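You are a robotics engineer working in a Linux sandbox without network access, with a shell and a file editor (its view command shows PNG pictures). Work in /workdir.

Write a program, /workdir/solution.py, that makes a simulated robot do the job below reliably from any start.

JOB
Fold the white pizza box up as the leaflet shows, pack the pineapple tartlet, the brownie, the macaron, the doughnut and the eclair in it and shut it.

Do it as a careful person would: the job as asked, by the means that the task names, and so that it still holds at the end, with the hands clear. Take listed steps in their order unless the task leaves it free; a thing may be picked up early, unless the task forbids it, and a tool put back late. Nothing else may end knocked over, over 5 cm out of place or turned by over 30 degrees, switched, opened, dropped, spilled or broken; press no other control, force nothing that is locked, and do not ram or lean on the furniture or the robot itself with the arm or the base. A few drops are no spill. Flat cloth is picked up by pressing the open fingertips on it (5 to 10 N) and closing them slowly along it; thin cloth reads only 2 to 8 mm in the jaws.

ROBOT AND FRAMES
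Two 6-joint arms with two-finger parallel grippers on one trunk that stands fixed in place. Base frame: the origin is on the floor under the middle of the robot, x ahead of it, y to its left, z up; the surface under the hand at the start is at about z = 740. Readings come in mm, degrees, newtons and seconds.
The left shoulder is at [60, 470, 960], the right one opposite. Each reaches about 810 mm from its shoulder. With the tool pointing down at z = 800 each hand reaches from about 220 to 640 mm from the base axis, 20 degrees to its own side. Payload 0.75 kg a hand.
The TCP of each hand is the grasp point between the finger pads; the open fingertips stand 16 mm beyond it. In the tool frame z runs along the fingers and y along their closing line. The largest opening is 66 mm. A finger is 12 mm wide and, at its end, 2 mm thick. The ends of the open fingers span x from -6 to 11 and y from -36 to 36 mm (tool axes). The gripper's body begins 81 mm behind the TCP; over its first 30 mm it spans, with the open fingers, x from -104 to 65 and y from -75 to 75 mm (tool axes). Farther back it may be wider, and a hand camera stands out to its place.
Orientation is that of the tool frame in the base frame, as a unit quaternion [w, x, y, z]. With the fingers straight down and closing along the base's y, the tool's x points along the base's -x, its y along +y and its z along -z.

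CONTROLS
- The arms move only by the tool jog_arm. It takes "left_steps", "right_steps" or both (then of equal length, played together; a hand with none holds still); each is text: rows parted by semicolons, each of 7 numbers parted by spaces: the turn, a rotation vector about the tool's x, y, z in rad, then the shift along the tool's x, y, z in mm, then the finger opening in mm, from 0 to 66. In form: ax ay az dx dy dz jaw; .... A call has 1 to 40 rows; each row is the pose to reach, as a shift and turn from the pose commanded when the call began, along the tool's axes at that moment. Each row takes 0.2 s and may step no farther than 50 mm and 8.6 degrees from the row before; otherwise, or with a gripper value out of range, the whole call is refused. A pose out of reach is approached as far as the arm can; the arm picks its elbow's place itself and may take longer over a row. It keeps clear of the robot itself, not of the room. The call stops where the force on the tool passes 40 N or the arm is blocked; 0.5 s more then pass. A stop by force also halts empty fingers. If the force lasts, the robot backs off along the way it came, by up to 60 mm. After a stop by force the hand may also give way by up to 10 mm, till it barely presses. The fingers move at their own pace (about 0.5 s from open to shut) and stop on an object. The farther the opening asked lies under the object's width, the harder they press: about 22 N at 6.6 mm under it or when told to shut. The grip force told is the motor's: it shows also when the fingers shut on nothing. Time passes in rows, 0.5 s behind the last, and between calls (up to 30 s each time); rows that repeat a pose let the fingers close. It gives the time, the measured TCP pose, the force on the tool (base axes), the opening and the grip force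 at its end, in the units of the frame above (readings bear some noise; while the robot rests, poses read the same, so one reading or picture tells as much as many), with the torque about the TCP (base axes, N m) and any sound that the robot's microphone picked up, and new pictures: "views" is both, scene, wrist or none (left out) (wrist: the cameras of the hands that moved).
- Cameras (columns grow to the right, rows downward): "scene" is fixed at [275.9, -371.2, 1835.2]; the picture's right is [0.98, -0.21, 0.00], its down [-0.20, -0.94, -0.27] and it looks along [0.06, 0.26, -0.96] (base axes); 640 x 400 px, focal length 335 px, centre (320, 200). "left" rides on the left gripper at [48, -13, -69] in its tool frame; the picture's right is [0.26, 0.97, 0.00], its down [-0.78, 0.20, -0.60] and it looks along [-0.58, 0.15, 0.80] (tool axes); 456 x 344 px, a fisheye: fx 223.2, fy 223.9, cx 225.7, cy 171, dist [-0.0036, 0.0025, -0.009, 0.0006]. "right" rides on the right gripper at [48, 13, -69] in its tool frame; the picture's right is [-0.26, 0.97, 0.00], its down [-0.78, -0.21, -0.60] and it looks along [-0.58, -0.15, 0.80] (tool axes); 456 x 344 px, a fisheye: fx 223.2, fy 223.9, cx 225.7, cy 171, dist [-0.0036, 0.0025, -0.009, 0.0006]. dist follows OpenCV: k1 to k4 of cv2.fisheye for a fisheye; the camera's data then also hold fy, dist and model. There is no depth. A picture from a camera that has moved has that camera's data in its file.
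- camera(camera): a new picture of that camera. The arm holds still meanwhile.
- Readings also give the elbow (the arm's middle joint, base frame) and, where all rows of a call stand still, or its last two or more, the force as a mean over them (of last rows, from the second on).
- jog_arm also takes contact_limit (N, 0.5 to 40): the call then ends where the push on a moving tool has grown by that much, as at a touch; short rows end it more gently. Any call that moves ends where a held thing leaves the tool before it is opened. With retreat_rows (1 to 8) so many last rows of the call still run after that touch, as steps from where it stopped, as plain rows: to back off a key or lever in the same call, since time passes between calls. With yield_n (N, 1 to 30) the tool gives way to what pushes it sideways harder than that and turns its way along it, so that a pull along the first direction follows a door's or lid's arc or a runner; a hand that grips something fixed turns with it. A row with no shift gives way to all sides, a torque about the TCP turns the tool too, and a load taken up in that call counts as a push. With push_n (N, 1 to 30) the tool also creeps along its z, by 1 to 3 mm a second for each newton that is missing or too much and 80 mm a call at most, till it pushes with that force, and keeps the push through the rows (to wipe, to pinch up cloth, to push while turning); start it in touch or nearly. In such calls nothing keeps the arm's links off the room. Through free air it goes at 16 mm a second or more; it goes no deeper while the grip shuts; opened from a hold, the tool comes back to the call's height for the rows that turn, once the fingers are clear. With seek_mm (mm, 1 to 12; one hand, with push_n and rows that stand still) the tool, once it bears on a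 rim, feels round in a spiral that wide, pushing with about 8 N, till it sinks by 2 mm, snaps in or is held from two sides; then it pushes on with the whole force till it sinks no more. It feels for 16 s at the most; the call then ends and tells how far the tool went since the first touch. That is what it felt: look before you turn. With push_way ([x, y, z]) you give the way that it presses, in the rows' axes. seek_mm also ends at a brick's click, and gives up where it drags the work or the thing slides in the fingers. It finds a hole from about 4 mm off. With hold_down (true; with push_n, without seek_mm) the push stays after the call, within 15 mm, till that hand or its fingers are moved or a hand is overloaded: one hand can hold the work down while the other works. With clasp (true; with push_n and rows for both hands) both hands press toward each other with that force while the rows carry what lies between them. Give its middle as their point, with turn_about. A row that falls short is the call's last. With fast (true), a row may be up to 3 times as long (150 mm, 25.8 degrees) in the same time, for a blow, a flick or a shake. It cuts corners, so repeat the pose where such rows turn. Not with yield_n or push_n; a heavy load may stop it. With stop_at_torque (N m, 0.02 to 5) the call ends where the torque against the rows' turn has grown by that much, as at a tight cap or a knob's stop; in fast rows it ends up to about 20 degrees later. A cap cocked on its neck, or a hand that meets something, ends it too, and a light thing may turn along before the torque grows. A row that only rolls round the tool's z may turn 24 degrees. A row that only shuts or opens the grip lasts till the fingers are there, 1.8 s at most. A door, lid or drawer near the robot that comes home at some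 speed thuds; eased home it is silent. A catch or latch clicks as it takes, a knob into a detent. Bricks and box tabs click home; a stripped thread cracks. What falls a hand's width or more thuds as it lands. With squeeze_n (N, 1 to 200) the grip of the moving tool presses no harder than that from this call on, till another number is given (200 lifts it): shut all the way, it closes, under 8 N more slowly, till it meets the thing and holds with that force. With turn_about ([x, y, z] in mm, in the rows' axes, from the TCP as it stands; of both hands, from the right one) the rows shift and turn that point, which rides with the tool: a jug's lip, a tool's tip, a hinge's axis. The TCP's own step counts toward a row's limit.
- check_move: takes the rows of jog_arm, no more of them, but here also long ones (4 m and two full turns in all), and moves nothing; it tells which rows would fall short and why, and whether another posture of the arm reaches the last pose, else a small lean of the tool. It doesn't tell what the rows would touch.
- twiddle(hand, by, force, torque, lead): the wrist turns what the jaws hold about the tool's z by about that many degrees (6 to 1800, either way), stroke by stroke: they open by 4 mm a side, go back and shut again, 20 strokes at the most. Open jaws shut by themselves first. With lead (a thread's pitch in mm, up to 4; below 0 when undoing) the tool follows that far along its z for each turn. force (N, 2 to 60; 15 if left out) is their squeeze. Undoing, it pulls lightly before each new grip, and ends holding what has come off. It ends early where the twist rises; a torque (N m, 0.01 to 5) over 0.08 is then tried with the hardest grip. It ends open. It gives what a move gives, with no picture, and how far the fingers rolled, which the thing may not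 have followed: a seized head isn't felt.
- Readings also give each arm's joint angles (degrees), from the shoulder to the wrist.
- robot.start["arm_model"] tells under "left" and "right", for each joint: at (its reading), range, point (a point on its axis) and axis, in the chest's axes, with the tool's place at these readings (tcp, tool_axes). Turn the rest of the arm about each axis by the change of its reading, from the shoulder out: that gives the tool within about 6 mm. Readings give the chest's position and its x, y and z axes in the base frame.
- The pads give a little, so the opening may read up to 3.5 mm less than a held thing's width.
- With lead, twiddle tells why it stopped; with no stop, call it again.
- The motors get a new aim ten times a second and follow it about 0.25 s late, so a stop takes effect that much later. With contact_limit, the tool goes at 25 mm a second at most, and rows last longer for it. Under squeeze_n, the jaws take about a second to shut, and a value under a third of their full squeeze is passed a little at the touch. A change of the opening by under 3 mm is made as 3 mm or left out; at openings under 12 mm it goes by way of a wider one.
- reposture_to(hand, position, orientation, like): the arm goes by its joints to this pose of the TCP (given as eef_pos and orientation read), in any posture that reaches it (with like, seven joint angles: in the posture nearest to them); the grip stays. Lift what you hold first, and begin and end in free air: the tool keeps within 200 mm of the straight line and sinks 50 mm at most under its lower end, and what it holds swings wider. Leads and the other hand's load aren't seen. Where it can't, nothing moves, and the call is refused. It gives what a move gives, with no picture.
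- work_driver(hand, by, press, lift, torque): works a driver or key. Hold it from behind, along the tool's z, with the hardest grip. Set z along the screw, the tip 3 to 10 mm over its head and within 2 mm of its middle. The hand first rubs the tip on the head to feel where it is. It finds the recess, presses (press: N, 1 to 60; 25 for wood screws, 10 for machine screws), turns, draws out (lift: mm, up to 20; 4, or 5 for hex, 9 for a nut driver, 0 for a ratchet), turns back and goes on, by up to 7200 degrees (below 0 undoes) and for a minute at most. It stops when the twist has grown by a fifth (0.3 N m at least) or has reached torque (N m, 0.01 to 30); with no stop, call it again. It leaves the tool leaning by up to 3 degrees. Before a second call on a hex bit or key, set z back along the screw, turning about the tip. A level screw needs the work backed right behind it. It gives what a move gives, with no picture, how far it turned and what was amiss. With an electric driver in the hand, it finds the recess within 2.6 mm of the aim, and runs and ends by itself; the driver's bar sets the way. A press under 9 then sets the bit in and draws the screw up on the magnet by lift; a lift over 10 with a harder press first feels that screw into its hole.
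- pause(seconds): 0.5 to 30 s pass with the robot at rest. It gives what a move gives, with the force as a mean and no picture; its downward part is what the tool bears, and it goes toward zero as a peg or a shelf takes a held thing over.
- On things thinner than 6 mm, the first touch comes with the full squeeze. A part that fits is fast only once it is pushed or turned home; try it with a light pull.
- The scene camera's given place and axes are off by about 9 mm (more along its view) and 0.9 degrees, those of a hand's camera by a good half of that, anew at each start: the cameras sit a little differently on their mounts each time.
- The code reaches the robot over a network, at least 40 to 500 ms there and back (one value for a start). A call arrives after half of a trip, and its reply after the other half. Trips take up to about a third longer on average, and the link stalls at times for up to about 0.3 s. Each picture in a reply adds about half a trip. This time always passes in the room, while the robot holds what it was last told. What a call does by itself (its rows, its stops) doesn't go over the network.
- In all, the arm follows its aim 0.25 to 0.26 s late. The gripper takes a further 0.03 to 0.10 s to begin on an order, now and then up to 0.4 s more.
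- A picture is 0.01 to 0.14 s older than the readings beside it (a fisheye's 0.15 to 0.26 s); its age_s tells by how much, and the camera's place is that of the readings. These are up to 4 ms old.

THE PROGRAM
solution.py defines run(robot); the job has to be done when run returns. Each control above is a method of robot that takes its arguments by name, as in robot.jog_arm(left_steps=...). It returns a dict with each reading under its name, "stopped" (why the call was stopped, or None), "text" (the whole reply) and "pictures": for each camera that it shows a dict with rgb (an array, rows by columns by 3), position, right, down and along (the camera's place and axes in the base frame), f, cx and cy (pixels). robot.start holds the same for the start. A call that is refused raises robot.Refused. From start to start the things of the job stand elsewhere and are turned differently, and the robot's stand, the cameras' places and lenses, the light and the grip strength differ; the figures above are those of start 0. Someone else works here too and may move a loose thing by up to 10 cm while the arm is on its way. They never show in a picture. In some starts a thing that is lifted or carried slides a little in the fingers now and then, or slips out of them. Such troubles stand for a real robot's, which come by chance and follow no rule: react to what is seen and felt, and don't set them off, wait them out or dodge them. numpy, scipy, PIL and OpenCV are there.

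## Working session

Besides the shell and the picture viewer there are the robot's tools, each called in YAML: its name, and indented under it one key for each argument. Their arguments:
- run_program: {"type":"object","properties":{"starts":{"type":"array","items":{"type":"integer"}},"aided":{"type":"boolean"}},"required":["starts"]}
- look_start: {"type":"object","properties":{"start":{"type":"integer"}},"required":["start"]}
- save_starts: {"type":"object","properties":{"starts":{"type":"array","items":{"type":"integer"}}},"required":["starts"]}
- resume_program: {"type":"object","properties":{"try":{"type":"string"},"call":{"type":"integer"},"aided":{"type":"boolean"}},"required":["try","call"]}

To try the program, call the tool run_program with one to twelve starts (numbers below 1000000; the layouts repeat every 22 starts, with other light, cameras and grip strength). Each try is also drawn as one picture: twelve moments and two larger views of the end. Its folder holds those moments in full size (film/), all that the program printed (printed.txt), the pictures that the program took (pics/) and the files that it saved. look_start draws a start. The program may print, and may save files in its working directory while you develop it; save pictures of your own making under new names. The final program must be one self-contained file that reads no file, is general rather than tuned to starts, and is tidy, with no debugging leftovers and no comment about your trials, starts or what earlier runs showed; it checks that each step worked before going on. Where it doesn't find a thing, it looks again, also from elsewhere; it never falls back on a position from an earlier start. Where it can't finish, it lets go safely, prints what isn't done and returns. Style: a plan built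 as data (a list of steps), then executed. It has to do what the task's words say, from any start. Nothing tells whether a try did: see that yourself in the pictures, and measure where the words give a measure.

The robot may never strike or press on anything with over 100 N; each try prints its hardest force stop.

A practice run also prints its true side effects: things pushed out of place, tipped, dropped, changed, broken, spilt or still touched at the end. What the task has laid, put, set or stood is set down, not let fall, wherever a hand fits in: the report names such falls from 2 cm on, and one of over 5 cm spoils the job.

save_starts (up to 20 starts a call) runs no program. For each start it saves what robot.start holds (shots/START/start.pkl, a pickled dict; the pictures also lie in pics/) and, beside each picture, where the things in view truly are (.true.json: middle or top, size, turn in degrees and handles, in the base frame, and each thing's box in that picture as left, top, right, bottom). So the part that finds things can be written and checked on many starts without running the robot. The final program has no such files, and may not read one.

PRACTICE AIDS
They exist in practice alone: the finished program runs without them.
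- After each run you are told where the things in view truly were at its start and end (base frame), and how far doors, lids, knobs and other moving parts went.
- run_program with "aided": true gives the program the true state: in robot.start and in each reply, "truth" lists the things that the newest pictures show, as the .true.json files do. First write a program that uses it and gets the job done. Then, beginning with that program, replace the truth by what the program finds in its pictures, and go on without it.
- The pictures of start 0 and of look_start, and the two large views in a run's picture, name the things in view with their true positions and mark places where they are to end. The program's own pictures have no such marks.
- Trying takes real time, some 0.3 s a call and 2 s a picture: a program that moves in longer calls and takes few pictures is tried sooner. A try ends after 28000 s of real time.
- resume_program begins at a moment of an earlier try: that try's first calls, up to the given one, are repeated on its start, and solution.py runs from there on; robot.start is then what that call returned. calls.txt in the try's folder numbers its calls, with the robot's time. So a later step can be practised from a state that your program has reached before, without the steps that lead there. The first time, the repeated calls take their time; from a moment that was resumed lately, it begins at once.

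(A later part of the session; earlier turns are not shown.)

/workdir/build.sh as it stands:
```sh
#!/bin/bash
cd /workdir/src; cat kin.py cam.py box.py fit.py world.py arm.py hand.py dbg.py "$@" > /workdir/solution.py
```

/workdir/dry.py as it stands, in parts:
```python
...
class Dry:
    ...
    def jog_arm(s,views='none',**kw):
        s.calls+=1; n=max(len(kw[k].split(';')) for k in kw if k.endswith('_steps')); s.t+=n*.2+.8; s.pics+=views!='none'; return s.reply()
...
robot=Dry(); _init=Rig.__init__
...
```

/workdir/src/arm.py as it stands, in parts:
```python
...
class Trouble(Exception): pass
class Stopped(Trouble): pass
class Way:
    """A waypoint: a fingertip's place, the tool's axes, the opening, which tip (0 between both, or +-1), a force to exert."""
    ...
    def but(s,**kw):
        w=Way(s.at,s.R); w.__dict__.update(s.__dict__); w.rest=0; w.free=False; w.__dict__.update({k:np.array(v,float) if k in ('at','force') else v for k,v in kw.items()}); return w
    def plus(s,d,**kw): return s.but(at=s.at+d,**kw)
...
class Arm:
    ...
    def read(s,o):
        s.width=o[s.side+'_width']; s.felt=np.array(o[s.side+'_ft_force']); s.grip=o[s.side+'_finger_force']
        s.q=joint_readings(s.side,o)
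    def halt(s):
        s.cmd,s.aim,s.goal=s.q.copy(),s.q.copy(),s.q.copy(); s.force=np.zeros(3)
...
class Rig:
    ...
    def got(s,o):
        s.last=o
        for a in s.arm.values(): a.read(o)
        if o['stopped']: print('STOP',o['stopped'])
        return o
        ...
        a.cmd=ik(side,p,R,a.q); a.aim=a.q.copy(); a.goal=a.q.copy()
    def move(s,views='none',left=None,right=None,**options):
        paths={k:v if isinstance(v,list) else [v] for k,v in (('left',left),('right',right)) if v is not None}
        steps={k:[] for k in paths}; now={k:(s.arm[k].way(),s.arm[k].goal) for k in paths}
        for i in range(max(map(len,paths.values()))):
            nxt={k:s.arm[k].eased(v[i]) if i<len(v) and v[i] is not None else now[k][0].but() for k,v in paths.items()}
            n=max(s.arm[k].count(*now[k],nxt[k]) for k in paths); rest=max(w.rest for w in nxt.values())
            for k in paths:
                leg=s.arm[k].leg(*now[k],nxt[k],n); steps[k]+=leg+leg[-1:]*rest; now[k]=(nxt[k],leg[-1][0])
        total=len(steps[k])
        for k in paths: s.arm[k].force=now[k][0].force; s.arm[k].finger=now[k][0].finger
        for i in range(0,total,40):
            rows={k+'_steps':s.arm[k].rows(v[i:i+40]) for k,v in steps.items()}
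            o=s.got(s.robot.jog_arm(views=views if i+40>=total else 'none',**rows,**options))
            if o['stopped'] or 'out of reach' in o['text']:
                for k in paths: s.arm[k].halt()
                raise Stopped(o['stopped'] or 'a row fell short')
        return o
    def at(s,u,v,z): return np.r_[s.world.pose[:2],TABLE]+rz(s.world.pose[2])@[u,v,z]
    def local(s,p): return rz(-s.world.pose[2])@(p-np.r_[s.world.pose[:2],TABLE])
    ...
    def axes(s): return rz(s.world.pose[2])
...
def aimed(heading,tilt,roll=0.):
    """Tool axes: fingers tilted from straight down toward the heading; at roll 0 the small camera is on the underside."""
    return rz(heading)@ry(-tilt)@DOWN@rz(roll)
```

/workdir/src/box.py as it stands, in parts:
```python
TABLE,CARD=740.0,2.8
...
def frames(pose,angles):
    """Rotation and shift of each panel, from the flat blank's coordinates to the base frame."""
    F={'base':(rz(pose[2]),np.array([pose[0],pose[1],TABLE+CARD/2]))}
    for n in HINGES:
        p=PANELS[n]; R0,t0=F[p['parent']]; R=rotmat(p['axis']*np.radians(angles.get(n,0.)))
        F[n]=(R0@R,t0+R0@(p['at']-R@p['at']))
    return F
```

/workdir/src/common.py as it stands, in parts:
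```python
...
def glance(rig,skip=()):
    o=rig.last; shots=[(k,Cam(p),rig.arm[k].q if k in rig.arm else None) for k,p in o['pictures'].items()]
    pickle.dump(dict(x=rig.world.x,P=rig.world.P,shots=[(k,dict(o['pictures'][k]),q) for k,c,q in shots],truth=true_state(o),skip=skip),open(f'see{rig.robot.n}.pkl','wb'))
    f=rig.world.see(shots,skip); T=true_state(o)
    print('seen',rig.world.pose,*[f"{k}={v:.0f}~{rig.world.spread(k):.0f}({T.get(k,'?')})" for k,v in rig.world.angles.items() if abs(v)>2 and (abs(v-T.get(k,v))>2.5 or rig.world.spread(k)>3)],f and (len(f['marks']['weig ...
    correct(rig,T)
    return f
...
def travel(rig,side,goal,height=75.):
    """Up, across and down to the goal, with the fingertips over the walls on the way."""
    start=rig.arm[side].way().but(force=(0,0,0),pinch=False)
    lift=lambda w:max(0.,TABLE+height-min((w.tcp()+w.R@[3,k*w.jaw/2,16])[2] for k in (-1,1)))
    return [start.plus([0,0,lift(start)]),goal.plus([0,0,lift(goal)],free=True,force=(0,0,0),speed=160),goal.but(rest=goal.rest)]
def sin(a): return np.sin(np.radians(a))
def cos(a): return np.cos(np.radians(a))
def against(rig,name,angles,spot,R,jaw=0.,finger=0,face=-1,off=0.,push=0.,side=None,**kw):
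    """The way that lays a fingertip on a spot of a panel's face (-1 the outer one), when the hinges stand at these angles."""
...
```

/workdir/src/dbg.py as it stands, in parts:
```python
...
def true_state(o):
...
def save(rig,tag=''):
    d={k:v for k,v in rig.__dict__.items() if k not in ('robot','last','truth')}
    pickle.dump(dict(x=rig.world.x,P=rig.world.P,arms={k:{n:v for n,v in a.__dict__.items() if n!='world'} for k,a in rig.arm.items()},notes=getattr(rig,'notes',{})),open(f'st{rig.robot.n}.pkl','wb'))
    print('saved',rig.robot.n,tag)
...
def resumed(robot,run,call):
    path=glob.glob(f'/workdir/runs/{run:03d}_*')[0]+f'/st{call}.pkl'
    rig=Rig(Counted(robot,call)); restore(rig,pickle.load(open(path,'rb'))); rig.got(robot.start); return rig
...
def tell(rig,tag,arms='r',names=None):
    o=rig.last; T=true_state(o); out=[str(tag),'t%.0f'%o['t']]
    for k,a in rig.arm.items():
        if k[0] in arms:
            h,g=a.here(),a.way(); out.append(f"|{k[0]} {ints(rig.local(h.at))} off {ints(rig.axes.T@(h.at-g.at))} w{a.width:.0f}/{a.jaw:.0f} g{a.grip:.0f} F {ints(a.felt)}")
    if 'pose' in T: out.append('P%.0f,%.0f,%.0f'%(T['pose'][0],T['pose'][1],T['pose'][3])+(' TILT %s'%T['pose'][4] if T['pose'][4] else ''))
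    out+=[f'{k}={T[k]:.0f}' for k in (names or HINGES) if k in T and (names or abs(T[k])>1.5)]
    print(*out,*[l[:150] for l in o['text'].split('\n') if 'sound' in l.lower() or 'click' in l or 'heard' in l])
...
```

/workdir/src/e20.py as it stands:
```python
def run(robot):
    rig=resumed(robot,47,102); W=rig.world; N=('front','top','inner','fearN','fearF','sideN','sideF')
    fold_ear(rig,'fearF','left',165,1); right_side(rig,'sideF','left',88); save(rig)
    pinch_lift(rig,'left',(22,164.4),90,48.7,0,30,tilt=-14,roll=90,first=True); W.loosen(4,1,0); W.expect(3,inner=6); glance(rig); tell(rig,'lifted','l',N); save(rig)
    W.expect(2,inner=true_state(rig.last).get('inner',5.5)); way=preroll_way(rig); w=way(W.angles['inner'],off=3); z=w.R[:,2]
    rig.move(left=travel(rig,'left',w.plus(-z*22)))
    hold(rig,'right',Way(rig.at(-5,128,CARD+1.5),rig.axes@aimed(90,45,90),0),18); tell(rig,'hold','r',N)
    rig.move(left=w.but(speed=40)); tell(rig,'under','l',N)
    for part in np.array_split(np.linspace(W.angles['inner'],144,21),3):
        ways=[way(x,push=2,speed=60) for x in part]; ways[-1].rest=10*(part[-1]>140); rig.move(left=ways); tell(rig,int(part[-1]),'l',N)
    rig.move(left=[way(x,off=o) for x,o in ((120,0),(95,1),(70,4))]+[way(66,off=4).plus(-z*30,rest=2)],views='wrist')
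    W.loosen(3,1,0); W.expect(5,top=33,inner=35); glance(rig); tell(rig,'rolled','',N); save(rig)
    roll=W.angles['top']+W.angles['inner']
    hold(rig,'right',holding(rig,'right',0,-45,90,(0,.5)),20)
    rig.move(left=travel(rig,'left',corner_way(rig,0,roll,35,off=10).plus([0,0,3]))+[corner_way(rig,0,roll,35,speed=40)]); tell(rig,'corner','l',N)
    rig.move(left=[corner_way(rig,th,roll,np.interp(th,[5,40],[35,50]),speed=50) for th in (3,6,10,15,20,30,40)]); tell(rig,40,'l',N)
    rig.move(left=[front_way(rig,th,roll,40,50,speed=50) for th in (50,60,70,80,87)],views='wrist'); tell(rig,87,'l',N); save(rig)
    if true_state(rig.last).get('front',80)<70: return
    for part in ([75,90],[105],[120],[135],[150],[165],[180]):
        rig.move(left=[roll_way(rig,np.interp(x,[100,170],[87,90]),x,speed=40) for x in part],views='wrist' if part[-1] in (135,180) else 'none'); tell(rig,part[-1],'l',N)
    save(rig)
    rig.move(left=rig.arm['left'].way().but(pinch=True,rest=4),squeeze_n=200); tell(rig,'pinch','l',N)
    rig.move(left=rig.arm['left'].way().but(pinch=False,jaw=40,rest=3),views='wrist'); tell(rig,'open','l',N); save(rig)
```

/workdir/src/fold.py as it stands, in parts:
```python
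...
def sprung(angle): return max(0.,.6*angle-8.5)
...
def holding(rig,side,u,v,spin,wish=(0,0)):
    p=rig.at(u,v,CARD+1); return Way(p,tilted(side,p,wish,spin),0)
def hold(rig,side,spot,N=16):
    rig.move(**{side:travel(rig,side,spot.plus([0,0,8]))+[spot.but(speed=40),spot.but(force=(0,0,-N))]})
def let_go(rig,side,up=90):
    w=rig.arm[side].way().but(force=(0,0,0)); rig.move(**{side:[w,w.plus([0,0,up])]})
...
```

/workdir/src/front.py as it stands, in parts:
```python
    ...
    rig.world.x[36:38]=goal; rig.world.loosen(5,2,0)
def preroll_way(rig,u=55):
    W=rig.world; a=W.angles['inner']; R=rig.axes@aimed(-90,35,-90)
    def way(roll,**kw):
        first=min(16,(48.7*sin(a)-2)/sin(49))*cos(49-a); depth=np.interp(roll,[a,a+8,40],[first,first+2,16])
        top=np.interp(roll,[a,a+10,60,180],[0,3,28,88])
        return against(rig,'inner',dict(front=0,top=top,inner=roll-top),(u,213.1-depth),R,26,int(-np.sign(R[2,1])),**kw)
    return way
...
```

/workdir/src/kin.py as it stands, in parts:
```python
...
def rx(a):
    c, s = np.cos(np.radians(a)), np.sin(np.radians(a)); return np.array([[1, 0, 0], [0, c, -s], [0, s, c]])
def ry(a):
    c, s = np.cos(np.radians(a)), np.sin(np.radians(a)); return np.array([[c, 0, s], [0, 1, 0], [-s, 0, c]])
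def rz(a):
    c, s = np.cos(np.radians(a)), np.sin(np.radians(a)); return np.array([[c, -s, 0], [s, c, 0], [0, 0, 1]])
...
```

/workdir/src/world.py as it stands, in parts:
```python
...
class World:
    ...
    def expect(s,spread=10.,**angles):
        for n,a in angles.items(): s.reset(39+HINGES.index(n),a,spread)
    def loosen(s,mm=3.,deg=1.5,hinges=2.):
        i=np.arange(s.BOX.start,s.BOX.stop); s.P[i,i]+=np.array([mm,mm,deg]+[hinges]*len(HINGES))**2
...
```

```bash
cd /workdir && python - <<'EOF'
s=open('/workdir/src/front.py').read()
i=s.index('def preroll_way')
s=s[:i]+'''def raise_front(rig):
    W=rig.world; R=rig.axes@aimed(-90,35,-90); a=W.angles['inner']; lower=int(-np.sign(R[2,1]))
    def way(th,curl=1.,**kw):
        first=min(16,(48.7*sin(a)-2)/sin(49))*cos(49-a); depth=np.interp(th,[0,8,28],[first,first+2,22])
        return against(rig,'inner',dict(front=th,top=min(9,.6*th)*curl,inner=a+min(22-a,th)*curl),(0,213.1-depth),R,34,lower,**kw)
    return way
def roll_way(rig,th,roll,off=0.,close=0.,**kw):
    angles=dict(front=th,top=min(roll/2,90),inner=roll/2); F=frames(rig.world.pose,angles)
    place=lambda n,v:rig.local(F[n][0]@[0,v,-CARD/2]+F[n][1])
    a,b=place('inner',199),place('front',106.6+np.interp(roll,[60,90,135,180],[35,30,25,19]))+[0,off,0]
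    tilt=np.clip(np.degrees(np.arctan2(a[2]-b[2],b[1]-a[1])),6,50); R=rig.axes@ry(-np.interp(roll,[90,150],[0,12]))@aimed(-90,tilt,-90)
    return against(rig,'inner',angles,(0,199),R,max(0,min(52,np.linalg.norm(a-b)-2)-close),int(np.sign((rig.axes.T@R[:,1])@[0,-1,1])),**kw)
'''
open('/workdir/src/front.py','w').write(s)
s=open('/workdir/src/e20.py').read()
i=s.index("    W.expect(2,inner=true_state")
s=s[:i]+"""    W.expect(2,inner=true_state(rig.last).get('inner',5.5))
    way=raise_front(rig); rig.move(right=rig.arm['right'].way().but(force=(0,0,-20)))
    w=way(0,off=3); z=w.R[:,2]
    rig.move(left=travel(rig,'left',w.plus(-z*22))+[w.but(speed=40)]); tell(rig,'under','l',N)
    for part in np.array_split(np.linspace(0,88,17),2):
        rig.move(left=[way(x,push=1,speed=60) for x in part]); tell(rig,part[-1],'l',N)
    rig.move(left=[way(x,c,off=o) for x,c,o in ((75,.7,0),(60,.4,2),(45,0,5))]+[way(42,0,off=5).plus(-z*40,rest=2)],views='wrist'); tell(rig,'rest','l',N)
    W.loosen(3,1,0); W.expect(5,front=41,top=3,inner=9); glance(rig); save(rig)
    if true_state(rig.last).get('front',40)<25: return
    w=roll_way(rig,42,10,off=10); z=w.R[:,2]
    rig.move(left=[w.plus([0,45,30]),w.plus([0,25,0]),w.but(speed=60)]); tell(rig,'ready','l',N)
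    try:
        for part in ([(55,20,8),(70,28,8),(85,36,8)],[(88,60,5)],[(88,80,3)],[(88,100,2)],[(89,120,1)],[(89,140,0)],[(90,155,0)],[(90,170,0)],[(90,180,0)]):
            rig.move(left=[roll_way(rig,*x,speed=40) for x in part],views='wrist' if part[-1][1] in (140,) else 'none'); tell(rig,part[-1],'l',N)
    except Stopped: tell(rig,'stopped','l',N)
    save(rig)
    rig.move(left=rig.arm['left'].way().but(pinch=True,rest=4),squeeze_n=200); tell(rig,'pinch','l',N)
    rig.move(left=rig.arm['left'].way().but(pinch=False,jaw=40,rest=3),views='wrist'); tell(rig,'open','l',N); save(rig)
"""
open('/workdir/src/e21.py','w').write(s)
EOF
./build.sh common.py fold.py front.py e21.py && python dry.py 8 | tail -28
```

```text
24 run 713 | hands-15 8 rail/mount 0/2
time 70 calls 29 pics 7
```

resume_program:
  try: "047_start10"
  call: 102
  aided: true

```text
start 10: the program ran to its end; ended at 349 s after 26 calls; force stops 0; side effects: sweets box inner is still touched; picture: runs/049_start10/film.png
truly, at the start (base frame, mm): white pizza box middle [426.0, -47.0, 741.0], turned 176.0 degrees; pineapple tartlet middle [353.0, 271.0, 756.0], turned -76.0 degrees; white pizza box inside top [426.0, -49.0, 743.0], turned 176.0 degrees; brownie middle [329.0, 370.0, 755.0], turned -64.0 degrees; macaron middle [433.0, 284.0, 756.0], turned -76.0 degrees; doughnut middle [508.0, 310.0, 754.0], turned -76.0 degrees; eclair middle [449.0, 397.0, 755.0], turned -68.0 degrees; white pizza box right side middle [299.0, -37.0, 741.0], turned to 0.0 degrees (shut 90.0, open 0.0); white pizza box right front ear middle [310.0, 95.0, 741.0], turned to -0.0 degrees (shut 90.0, open 0.0); white pizza box front wall middle [436.0, 85.0, 741.0], turned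 to -0.0 degrees (shut 90.0, open 0.0); white pizza box wall top middle [439.0, 113.0, 741.0], turned to -0.0 degrees (shut 90.0, open 0.0); white pizza box right back ear middle [289.0, -169.0, 741.0], turned to 0.0 degrees (shut 90.0, open 0.0); white pizza box inner wall middle [441.0, 142.0, 741.0], turned to 0.0 degrees (shut 90.0, open 0.0); baking tray middle [417.0, 338.0, 746.0], turned -76.0 degrees; white pizza box back wall middle [416.0, -179.0, 741.0], turned to -0.0 degrees (shut 90.0, open 0.0); white pizza box left side middle [553.0, -57.0, 741.0], turned to 0.0 degrees (shut 90.0, open 0.0)
truly, at the end (base frame, mm): white pizza box middle [403.0, -88.0, 742.0], turned -179.0 degrees; pineapple tartlet middle [353.0, 271.0, 756.0], turned -76.0 degrees; white pizza box inside top [403.0, -90.0, 743.0], turned -179.0 degrees; brownie middle [329.0, 370.0, 755.0], turned -64.0 degrees; macaron middle [433.0, 284.0, 756.0], turned -76.0 degrees; doughnut middle [508.0, 310.0, 754.0], turned -76.0 degrees; eclair middle [449.0, 397.0, 755.0], turned -68.0 degrees; white pizza box wall top middle [402.0, 26.0, 794.0], turned to 65.5 degrees (shut 90.0, open 0.0); white pizza box inner wall middle [402.0, -2.0, 795.0], turned to 38.5 degrees (shut 90.0, open 0.0); white pizza box front wall middle [402.0, 23.0, 767.0], turned to 78.2 degrees (shut 90.0, open 0.0); white pizza box right front ear middle [330.0, 14.0, 767.0], turned to 89.5 degrees (shut 90.0, open 0.0); white pizza box back wall middle [404.0, -221.0, 741.0], turned to 0.1 degrees (shut 90.0, open 0.0); white pizza box right back ear middle [332.0, -192.0, 766.0], turned to 91.8 degrees (shut 90.0, open 0.0); white pizza box left back ear middle [476.0, -190.0, 766.0], turned to 91.4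 degrees (shut 90.0, open 0.0); white pizza box right side middle [302.0, -90.0, 767.0], turned to 91.4 degrees (shut 90.0, open 0.0); white pizza box left side middle [504.0, -88.0, 767.0], turned to 91.4 degrees (shut 90.0, open 0.0)
truly, parts that move: white pizza box right side turns from 90 (shut) to 0 (open) degrees: 0 at the start, 0 to 92 on the way, 91.4 at the end; white pizza box right front ear turns from 90 (shut) to 0 (open) degrees: -0 at the start, -0 to 92.7 on the way, 89.5 at the end; white pizza box front wall turns from 90 (shut) to 0 (open) degrees: -0 at the start, -0.2 to 90.6 on the way, 78.2 at the end; white pizza box wall top turns from 90 (shut) to 0 (open) degrees: -0 at the start, -0 to 97.1 on the way, 65.5 at the end; white pizza box right back ear turns from 90 (shut) to 0 (open) degrees: 0 at the start, 0 to 92 on the way, 91.8 at the end; white pizza box inner wall turns from 90 (shut) to 0 (open) degrees: 0 at the start, 0 to 62.2 on the way, 38.5 at the end; white pizza box back wall turns from 90 (shut) to 0 (open) degrees: -0 at the start, -0 to 0.1 on the way, 0.1 at the end; white pizza box left side turns from 90 (shut) to 0 (open) degrees: 0 at the start, 0 to 92 on the way, 91.4 at the end
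ideF=92
saved 108 
seen [404.2 -86.1   1.7] sideN=88~3(92.0) sideF=88~3(91.9) (22, 0.78) [400.0, -84.0, 741.0, 2.0, 0]
pinch t312 |l 19,159,3 off -3,3,1 w53/56 g9 F -12,18,24 P400,-84,2 sideN=92 bearN=92 sideF=92 fearF=88 bearF=92
11.0 t315 |l 20,158,3 off -2,2,0 w52/52 g10 F -8,22,21 P400,-85,2 top=6 inner=9 sideN=92 bearN=92 sideF=92 fearF=88 bearF=92
30.0 t317 |l 19,158,3 off -3,1,0 w52/52 g10 F -2,11,20 P400,-85,2 top=12 inner=24 sideN=92 bearN=92 sideF=92 fearF=88 bearF=92
seen [404.6 -86.6   1.8] sideN=88~3(92.0) sideF=88~3(91.9) (19, 0.84) [400.0, -85.0, 741.0, 2.0, 0]
lifted t321 |l 22,155,36 off 0,-1,3 w66/66 g0 F 10,-11,-6 P400,-85,2 front=0 top=1 inner=6 fearN=93 fearF=88 sideN=92 sideF=92
saved 114 
under t327 |l -3,212,0 off -3,1,1 w34/34 g1 F -10,10,12 P400,-85,2 front=0 top=1 inner=6 fearN=93 fearF=88 sideN=92 sideF=92
44.0 t330 |l 2,159,70 off 2,3,2 w34/34 g1 F 0,4,-6 P400,-85,2 front=45 top=9 inner=16 fearN=93 fearF=88 sideN=92 sideF=92
88.0 t332 |l -1,98,83 off -1,2,0 w34/34 g0 F -10,11,3 P400,-85,2 front=90 top=6 inner=13 fearN=93 fearF=90 sideN=92 sideF=92
rest t334 |l 1,196,89 off 1,0,2 w34/34 g0 F 9,-8,-5 P400,-85,2 front=42 top=1 inner=8 fearF=88 sideN=92 sideF=92
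seen [403.9 -86.5   1.8] inner=7~4(8.3) (61, 0.77) [400.0, -85.0, 741.0, 2.0, 0]
saved 119 
ready t337 |l -1,175,64 off -1,0,0 w50/49 g0 F -8,6,6 P400,-85,2 front=42 top=1 inner=8 fearF=88 sideN=92 sideF=92
(85, 36, 8) t340 |l 1,96,90 off 1,3,1 w52/52 g0 F -8,10,5 P400,-85,2 front=90 top=6 inner=13 fearN=93 fearF=90 sideN=92
(88, 60, 5) t341 |l 2,80,80 off 2,3,2 w52/52 g0 F -8,11,8 P400,-85,2 front=91 top=25 inner=22 fearN=93 fearF=92 sideN=92
(88, 80, 3) t342 |l 2,72,71 off 2,2,5 w53/51 g0 F -8,11,7 P400,-85,2 front=91 top=43 inner=22 fearN=93 fearF=92 sideN=92
(88, 100, 2) t343 |l 2,69,61 off 2,0,7 w46/46 g0 F -8,8,6 P400,-85,2 front=90 top=60 inner=22 fearN=93 fearF=91 sideN=92
(89, 120, 1) t344 |l 3,70,50 off 3,0,9 w38/39 g0 F -9,14,8 P400,-85,2 front=90 top=69 inner=34 fearN=93 fearF=90 sideN=92
STOP stopped in row 2 (left hand): the held thing left the tool; the commanded pose is now the measured one
stopped t346 |l 4,77,39 off 0,0,0 w30/29 g2 F 5,-8,2 P400,-85,2 front=90 top=76 inner=52 fearN=93 fearF=91 sideN=91
saved 126 
pinch t347 |l 8,89,37 off 5,12,-2 w14/29 g32 F -4,8,-4 P403,-88,1 front=89 top=97 inner=62 fearN=90 fearF=90 sideN=91
open t349 |l 8,73,57 off 5,-3,18 w40/40 g1 F 11,-14,-4 P403,-88,1 front=78 top=66 inner=38 fearN=90 fearF=89 sideN=91
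saved 128
```

```bash
cd /workdir
python - <<'EOF'
s=open('/workdir/src/arm.py').read()
old=s[s.index("        for i in range(0,total,40):"):s.index("    def at(s,u,v,z)")]
new='''        i=0
        while i<total:
            rows={k+'_steps':s.arm[k].rows(v[i:i+40]) for k,v in steps.items()}
            o=s.got(s.robot.jog_arm(views=views if i+40>=total else 'none',**rows,**options))
            if not o['stopped'] and 'out of reach' not in o['text']: i+=40; continue
            for k in paths: s.arm[k].cmd=s.arm[k].q.copy()
            if sliding and 'left the tool' in (o['stopped'] or ''): i+=int(re.search(r'row (\\d+)',o['stopped'])[1])-(sliding>1); sliding-=sliding>1; continue
            for k in paths: s.arm[k].halt()
            raise Stopped(o['stopped'] or 'a row fell short')
        return o
'''
s=s.replace(old,new).replace("def move(s,views='none',left=None,right=None,**options):","def move(s,views='none',left=None,right=None,sliding=6,**options):")
s='import re\n'+s
open('/workdir/src/arm.py','w').write(s)
EOF
cat > src/flap.py <<'EOF'
class Flap:
    """A flap that one hand works on, at a station of its crease. Lengths go outward from the crease, and up."""
    def __init__(s,rig,name,side,at,heading,length,roll,tilt=0.,most=50.):
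        s.rig,s.name,s.side,s.at,s.heading,s.length,s.roll,s.tilt,s.most=rig,name,side,at,heading,length,roll,tilt,most
        s.inner=-np.sign(roll)
    @property
    def angle(s): return s.rig.world.angles[s.name]
    def way(s,out,up,lean,jaw,finger,inward=0.,down=0.,**kw):
        A=s.rig.axes@rz(s.heading)
        return Way(s.rig.at(*s.at,up)+A[:,0]*out,A@ry(-lean)@rx(s.tilt)@aimed(0,0,s.roll),jaw,finger,A@[-inward,0,-down],**kw)
    def pin(s,lean,jaw,inward=0.,down=19.,inset=8.,**kw): return s.way(-inset,CARD+1.8*max(0,sin(lean)),lean,jaw,s.inner,inward,down,**kw)
    def over(s): return s.pin(-3,min(66,20+s.length*cos(s.angle)),down=0).plus([0,0,25+max(0,s.length*sin(s.angle)-15)],rest=2)
    def stroke(s):
        rig,arm,angle=s.rig,s.rig.arm[s.side],s.angle; move=lambda path,**kw:rig.move(**{s.side:path},**kw)
        inset=9. if angle<15 else 5.; span=inset+s.length*cos(angle); wide=min(66,span+12); pin=lambda *a,**kw:s.pin(*a,inset=inset,**kw)
        leans=np.r_[-2.5,-2,-1.5,-.5,1:min(s.most,31):2.5] if angle<3 else np.linspace(2,s.most,13)
        move([pin(-3,wide,down=0).plus([0,0,5]),pin(-3,wide,down=0,speed=25),pin(-3,wide)])
        move(pin(-3,span-1,5,pinch=True,rest=3),squeeze_n=12 if angle<15 else 20); tell(rig,'pinch',s.side[0],(s.name,))
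        move([pin(x,arm.width-1,10,pinch=True) for x in leans]); tell(rig,leans[-1],s.side[0],(s.name,))
        lean=leans[-1]; rest=max(angle,sprung(lean+angle+6)); rig.world.expect(10,**{s.name:rest}); wide=min(66,span+12)
        move([pin(lean,min(66,arm.width+20),down=14),pin(lean*.6,wide,down=8),pin(5,wide,down=0).plus([0,0,4]),s.over()],squeeze_n=200,views='wrist')
        rig.world.loosen(6,1.5,0); glance(rig); tell(rig,'open %.0f'%rest,'',(s.name,))
    def push(s,th,push=0.,down=0.,off=0.,**kw):
        """The outer finger behind the flap at this angle: its pad on the edge at first, later its tip on the face."""
        along,normal=np.array([cos(th),sin(th)]),np.array([-sin(th),cos(th)]); edge=s.length*along-CARD/2*normal+[0,CARD/2]
        slope=max(81.4,th); deep=min(13,(edge[1]-1)/sin(slope)) if th<90 else 13
        out,up=edge-deep*np.array([cos(slope),sin(slope)])
        return s.way(out+off,up+.8,-3,45,-s.inner,push*sin(th),down-push*cos(th),**kw)
    def flatten(s,seconds=1.):
        rig,start=s.rig,s.angle; move=lambda path,**kw:rig.move(**{s.side:path},**kw)
        move([s.push(start,off=7).but(at=s.push(start,off=7).at+[0,0,25]),s.push(start,off=7,speed=60)]+[s.push(a,min(3,(a-start)*.3),speed=60) for a in np.linspace(start,100,9)]); tell(rig,100,s.side[0],(s.name,))
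        move([s.push(a,3,speed=60) for a in (115,130,145,160)]+[s.push(176,3,6,speed=40,rest=int(5*seconds))]); tell(rig,'flat',s.side[0],(s.name,))
        move([s.push(a) for a in (165,145,125,105)]+[s.push(88,off=3),s.push(88,off=3).plus([0,0,40],rest=2)],views='wrist')
        rig.world.expect(6,**{s.name:96}); rig.world.loosen(5,1.5,0); glance(rig); tell(rig,'off','',(s.name,))
    def fold(s,seconds=1.):
        s.rig.move(**{s.side:travel(s.rig,s.side,s.over())},views='wrist'); glance(s.rig)
        for _ in range(6):
            if s.angle>29: break
            try: s.stroke()
            except Stopped: s.rig.move(**{s.side:s.over()},squeeze_n=200,views='wrist'); s.rig.world.loosen(8,2,0); s.rig.world.expect(15,**{s.name:s.angle+10}); glance(s.rig)
        else: raise Trouble(s.name+' would not rise')
        s.flatten(seconds)
def lid_way(rig,back,lid,**kw):
    rise=back+lid; R=rig.axes@aimed(90,np.interp(rise,[90,170],[50,32]),90)
    return against(rig,'lid',dict(back=back,lid=lid),(0,-361.3+np.interp(rise,[5,30,63,90],[5,15,40,70])),R,**kw)
def lip_way(rig,back,lid,jaw,**kw):
    W=rig.world; tilt=min(30,.6*(back+lid)); A,t=frames(W.pose,dict(back=back,lid=lid,lip=90+tilt-back-lid))['lip']
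    return Way(A@[0,-361.3-24,0]+t,rig.axes@aimed(-90,tilt,-90),jaw,**kw)
EOF
python - <<'EOF'
s=open('/workdir/src/e21.py').read()
i=s.index("    try:\n")
s=s[:i]+"""    for part in ([(55,20,8),(70,28,8),(85,36,8),(88,60,5),(88,80,4),(88,100,3)],[(89,120,2),(89,140,1)],[(90,155,0),(90,170,0)],[(90,180,0)]):
        rig.move(left=[roll_way(rig,*x,speed=40) for x in part]); tell(rig,part[-1],'lr',N)
    grip=Way(rig.at(0,103.2,16),rig.axes@ry(-12)@aimed(-90,0,-90),10,pinch=True,rest=4)
    rig.move(left=grip,squeeze_n=200); tell(rig,'pinch','lr',N)
    rig.move(left=grip.but(pinch=False,jaw=22,rest=3),views='wrist'); tell(rig,'open','l',N); save(rig)
    if true_state(rig.last).get('inner',80)<75: return
    W.expect(1,front=90,top=90,inner=90,fearN=90,fearF=90,sideN=90,sideF=90)
    let_go(rig,'right'); rig.move(left=grip,squeeze_n=15)
    W.x[36:39]=415,12,0; grip=Way(rig.at(0,103.2,17),rig.axes@ry(-12)@aimed(-90,0,-90),10,pinch=True,speed=70,rest=1)
    rig.move(left=grip); rig.move(left=[grip.but(pinch=False,jaw=30,rest=2),grip.plus([0,0,80],pinch=False,jaw=30,rest=2)],squeeze_n=200,views='wrist'); W.loosen(5,3,0); glance(rig)
    rig.move(right=Way([420,-270,850],aimed(0,0,90),45,free=True))
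    hold(rig,'left',Way(rig.at(0,-125,CARD+1),rig.axes@ry(-10)@aimed(-90,35,-90),0),18); tell(rig,'hold','l',N); save(rig)
    Flap(rig,'wingN','right',(-97,-235),180,43.8,-90).fold(); save(rig)
    Flap(rig,'wingF','right',(97,-235),0,43.8,90).fold(); save(rig)
    Flap(rig,'lip','right',(0,-361.3),-90,43.7,-90).fold(12); save(rig)
    N=('back','lid','lip','wingN','wingF','bearN','bearF')
    hold(rig,'left',holding(rig,'left',0,45,0,(0,-.55)),18)
    rig.move(right=travel(rig,'right',lip_way(rig,0,0,34,speed=50))); rig.move(right=lip_way(rig,0,0,3,pinch=True,rest=3),squeeze_n=20)
    rig.move(right=[lip_way(rig,b,b*.27,3,pinch=True) for b in np.linspace(5,52,8)]); tell(rig,'lifted','r',N)
    rig.move(right=[lip_way(rig,b,b*.2,3,pinch=True) for b in (40,30,22)]); w=lip_way(rig,22,4,40,rest=2)
    rig.move(right=[w,w.plus([0,0,50],rest=2)],squeeze_n=200,views='both'); W.expect(8,back=10,lid=0); glance(rig); tell(rig,'free','',N); save(rig)
    b=W.angles['back']; l=W.angles['lid']; w=lid_way(rig,b,l,off=3); z=w.R[:,2]
    rig.move(right=[w.plus([0,-60,110],free=True),w.plus([0,-40,10]),w.but(speed=50)]); tell(rig,'under','r',N)
    for part in np.array_split(np.linspace(b,91,12),2):
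        rig.move(right=[lid_way(rig,x,np.interp(x,[b,b+15,90],[l,8,15])) for x in part]); tell(rig,int(part[-1]),'r',N)
    rig.move(right=[lid_way(rig,x,4,off=o) for x,o in ((75,0),(60,0),(45,2),(30,6))],views='both'); tell(rig,'rest','',N); save(rig)
    let_go(rig,'left'); grip=Way(rig.at(0,103.2,30),rig.axes@aimed(-90,12,-90),34); rig.move(left=travel(rig,'left',grip)); rig.move(left=grip.but(jaw=10,pinch=True,rest=3))
    rig.move(right=[lid_way(rig,*x) for x in ((45,4),(60,8),(75,10),(90,15),(92,25),(92,35))]); tell(rig,35,'r',N)
    rig.move(left=[grip.but(rest=2),grip.plus([0,0,30]),grip.plus([0,60,35]),Way(rig.at(0,125,35),rig.axes@aimed(-90,35,-90),0),Way(rig.at(0,112,25),rig.axes@aimed(-90,35,-90),0)]); tell(rig,'stop','l',N)
    for part in ((45,55),(63,70),(75,80),(85,90)):
        rig.move(right=[lid_way(rig,91,x,speed=60) for x in part],views='both' if part[0]==75 else 'none'); tell(rig,part[-1],'r',N)
    for seconds in (1,30,30,30):
        rig.move(right=lid_way(rig,90,90,push=8,rest=2)); rig.got(robot.pause(seconds=seconds)); tell(rig,'held','r',N)
        rig.move(right=[lid_way(rig,90,x,speed=40) for x in (85,75,60)],views='scene'); tell(rig,'free','r',N)
        rig.move(right=[lid_way(rig,90,x,speed=60) for x in (70,80,85,90)]); save(rig)
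    rig.move(right=lid_way(rig,90,90).plus([0,-40,120]),left=rig.arm['left'].way().plus([0,30,80]),views='both'); tell(rig,'end','',N)
"""
open('/workdir/src/e22.py','w').write(s)
EOF
./build.sh common.py fold.py front.py flap.py e22.py && python dry.py 8 | tail -28
```

```text
22 run 766 | hands-15 8 rail/mount 4/5
23 run 767 | hands-15 8 rail/mount 3/4
24 let_go 636 | hands-15 8 rail/mount 8/14Traceback (most recent call last):
  File "/workdir/dry.py", line 57, in <module>
    g['run'](robot); print('time',round(robot.t),'calls',robot.calls,'pics',robot.pics)
    ~~~~~~~~^^^^^^^
  File "solution.py", line 776, in run
    Flap(rig,'wingF','right',(97,-235),0,43.8,90).fold(); save(rig)
    ~~~~~~~~~~~~~~~~~~~~~~~~~~~~~~~~~~~~~~~~~~~~~~~~~~^^
  File "solution.py", line 738, in fold
    try: s.stroke()
         ~~~~~~~~^^
  File "solution.py", line 718, in stroke
    move([pin(x,arm.width-1,10,pinch=True) for x in leans]); tell(rig,leans[-1],s.side[0],(s.name,))
    ~~~~^^^^^^^^^^^^^^^^^^^^^^^^^^^^^^^^^^^^^^^^^^^^^^^^^^^
  File "solution.py", line 713, in <lambda>
    rig,arm,angle=s.rig,s.rig.arm[s.side],s.angle; move=lambda path,**kw:rig.move(**{s.side:path},**kw)
                                                                         ~~~~~~~~^^^^^^^^^^^^^^^^^^^^^^
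  File "solution.py", line 423, in move
    n=max(s.arm[k].count(*now[k],nxt[k]) for k in paths); rest=max(w.rest for w in nxt.values())
  File "solution.py", line 423, in <genexpr>
    n=max(s.arm[k].count(*now[k],nxt[k]) for k in paths); rest=max(w.rest for w in nxt.values())
          ~~~~~~~~~~~~~~^^^^^^^^^^^^^^^^
  File "solution.py", line 394, in count
    poses=[fk(s.side,q) for q in [qa]+[x[0] for x in s.leg(a,qa,b,n)]]
                                                     ~~~~~^^^^^^^^^^
  File "solution.py", line 386, in leg
    w=blend(a,b,k/n); q=qa+(qb-qa)*k/n if b.free else s.joints(w,q)
                                                      ~~~~~~~~^^^^^
  File "solution.py", line 373, in joints
    if q is None or q[2]<27 or q[4]<12 or np.any(q<LIM[:,0]+2) or np.any(q>LIM[:,1]-2): raise Trouble(f'{s.side} hand cannot reach {np.round(w.at)} {q}')
                                                                                        ^^^^^^^^^^^^^^^^^^^^^^^^^^^^^^^^^^^^^^^^^^^^^^^^^^^^^^^^^^^^^^^^^
dry.Trouble: right hand cannot reach [ 503. -223.  744.] [ 34.6  36.5 103.1 -56.8  23.  179.4]
```

```bash
cd /workdir && ls src && wc -l src/*.py && cat build.sh
```

```text
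arm.py
arm0.py
box.py
cam.py
common.py
dbg.py
e1.py
e10.py
e11.py
e12.py
e13.py
e14.py
e15.py
e16.py
e17.py
e18.py
e19.py
e2.py
e20.py
e21.py
e22.py
e3.py
e4.py
e5.py
e6.py
e7.py
e8.py
e9.py
fit.py
flap.py
fold.py
front.py
hand.py
kin.py
world.py
  114 src/arm.py
   41 src/arm0.py
   29 src/box.py
   25 src/cam.py
   55 src/common.py
   66 src/dbg.py
   42 src/e1.py
   23 src/e10.py
   22 src/e11.py
   23 src/e12.py
    2 src/e13.py
    4 src/e14.py
    9 src/e15.py
   16 src/e16.py
   20 src/e17.py
   20 src/e18.py
   29 src/e19.py
   31 src/e2.py
   23 src/e20.py
   22 src/e21.py
   51 src/e22.py
   17 src/e3.py
   21 src/e4.py
   17 src/e5.py
   29 src/e6.py
    8 src/e7.py
   13 src/e8.py
   54 src/e9.py
  161 src/fit.py
   48 src/flap.py
   65 src/fold.py
   29 src/front.py
   34 src/hand.py
   53 src/kin.py
   68 src/world.py
 1284 total
#!/bin/bash
cd /workdir/src; cat kin.py cam.py box.py fit.py world.py arm.py hand.py dbg.py "$@" > /workdir/solution.py
```

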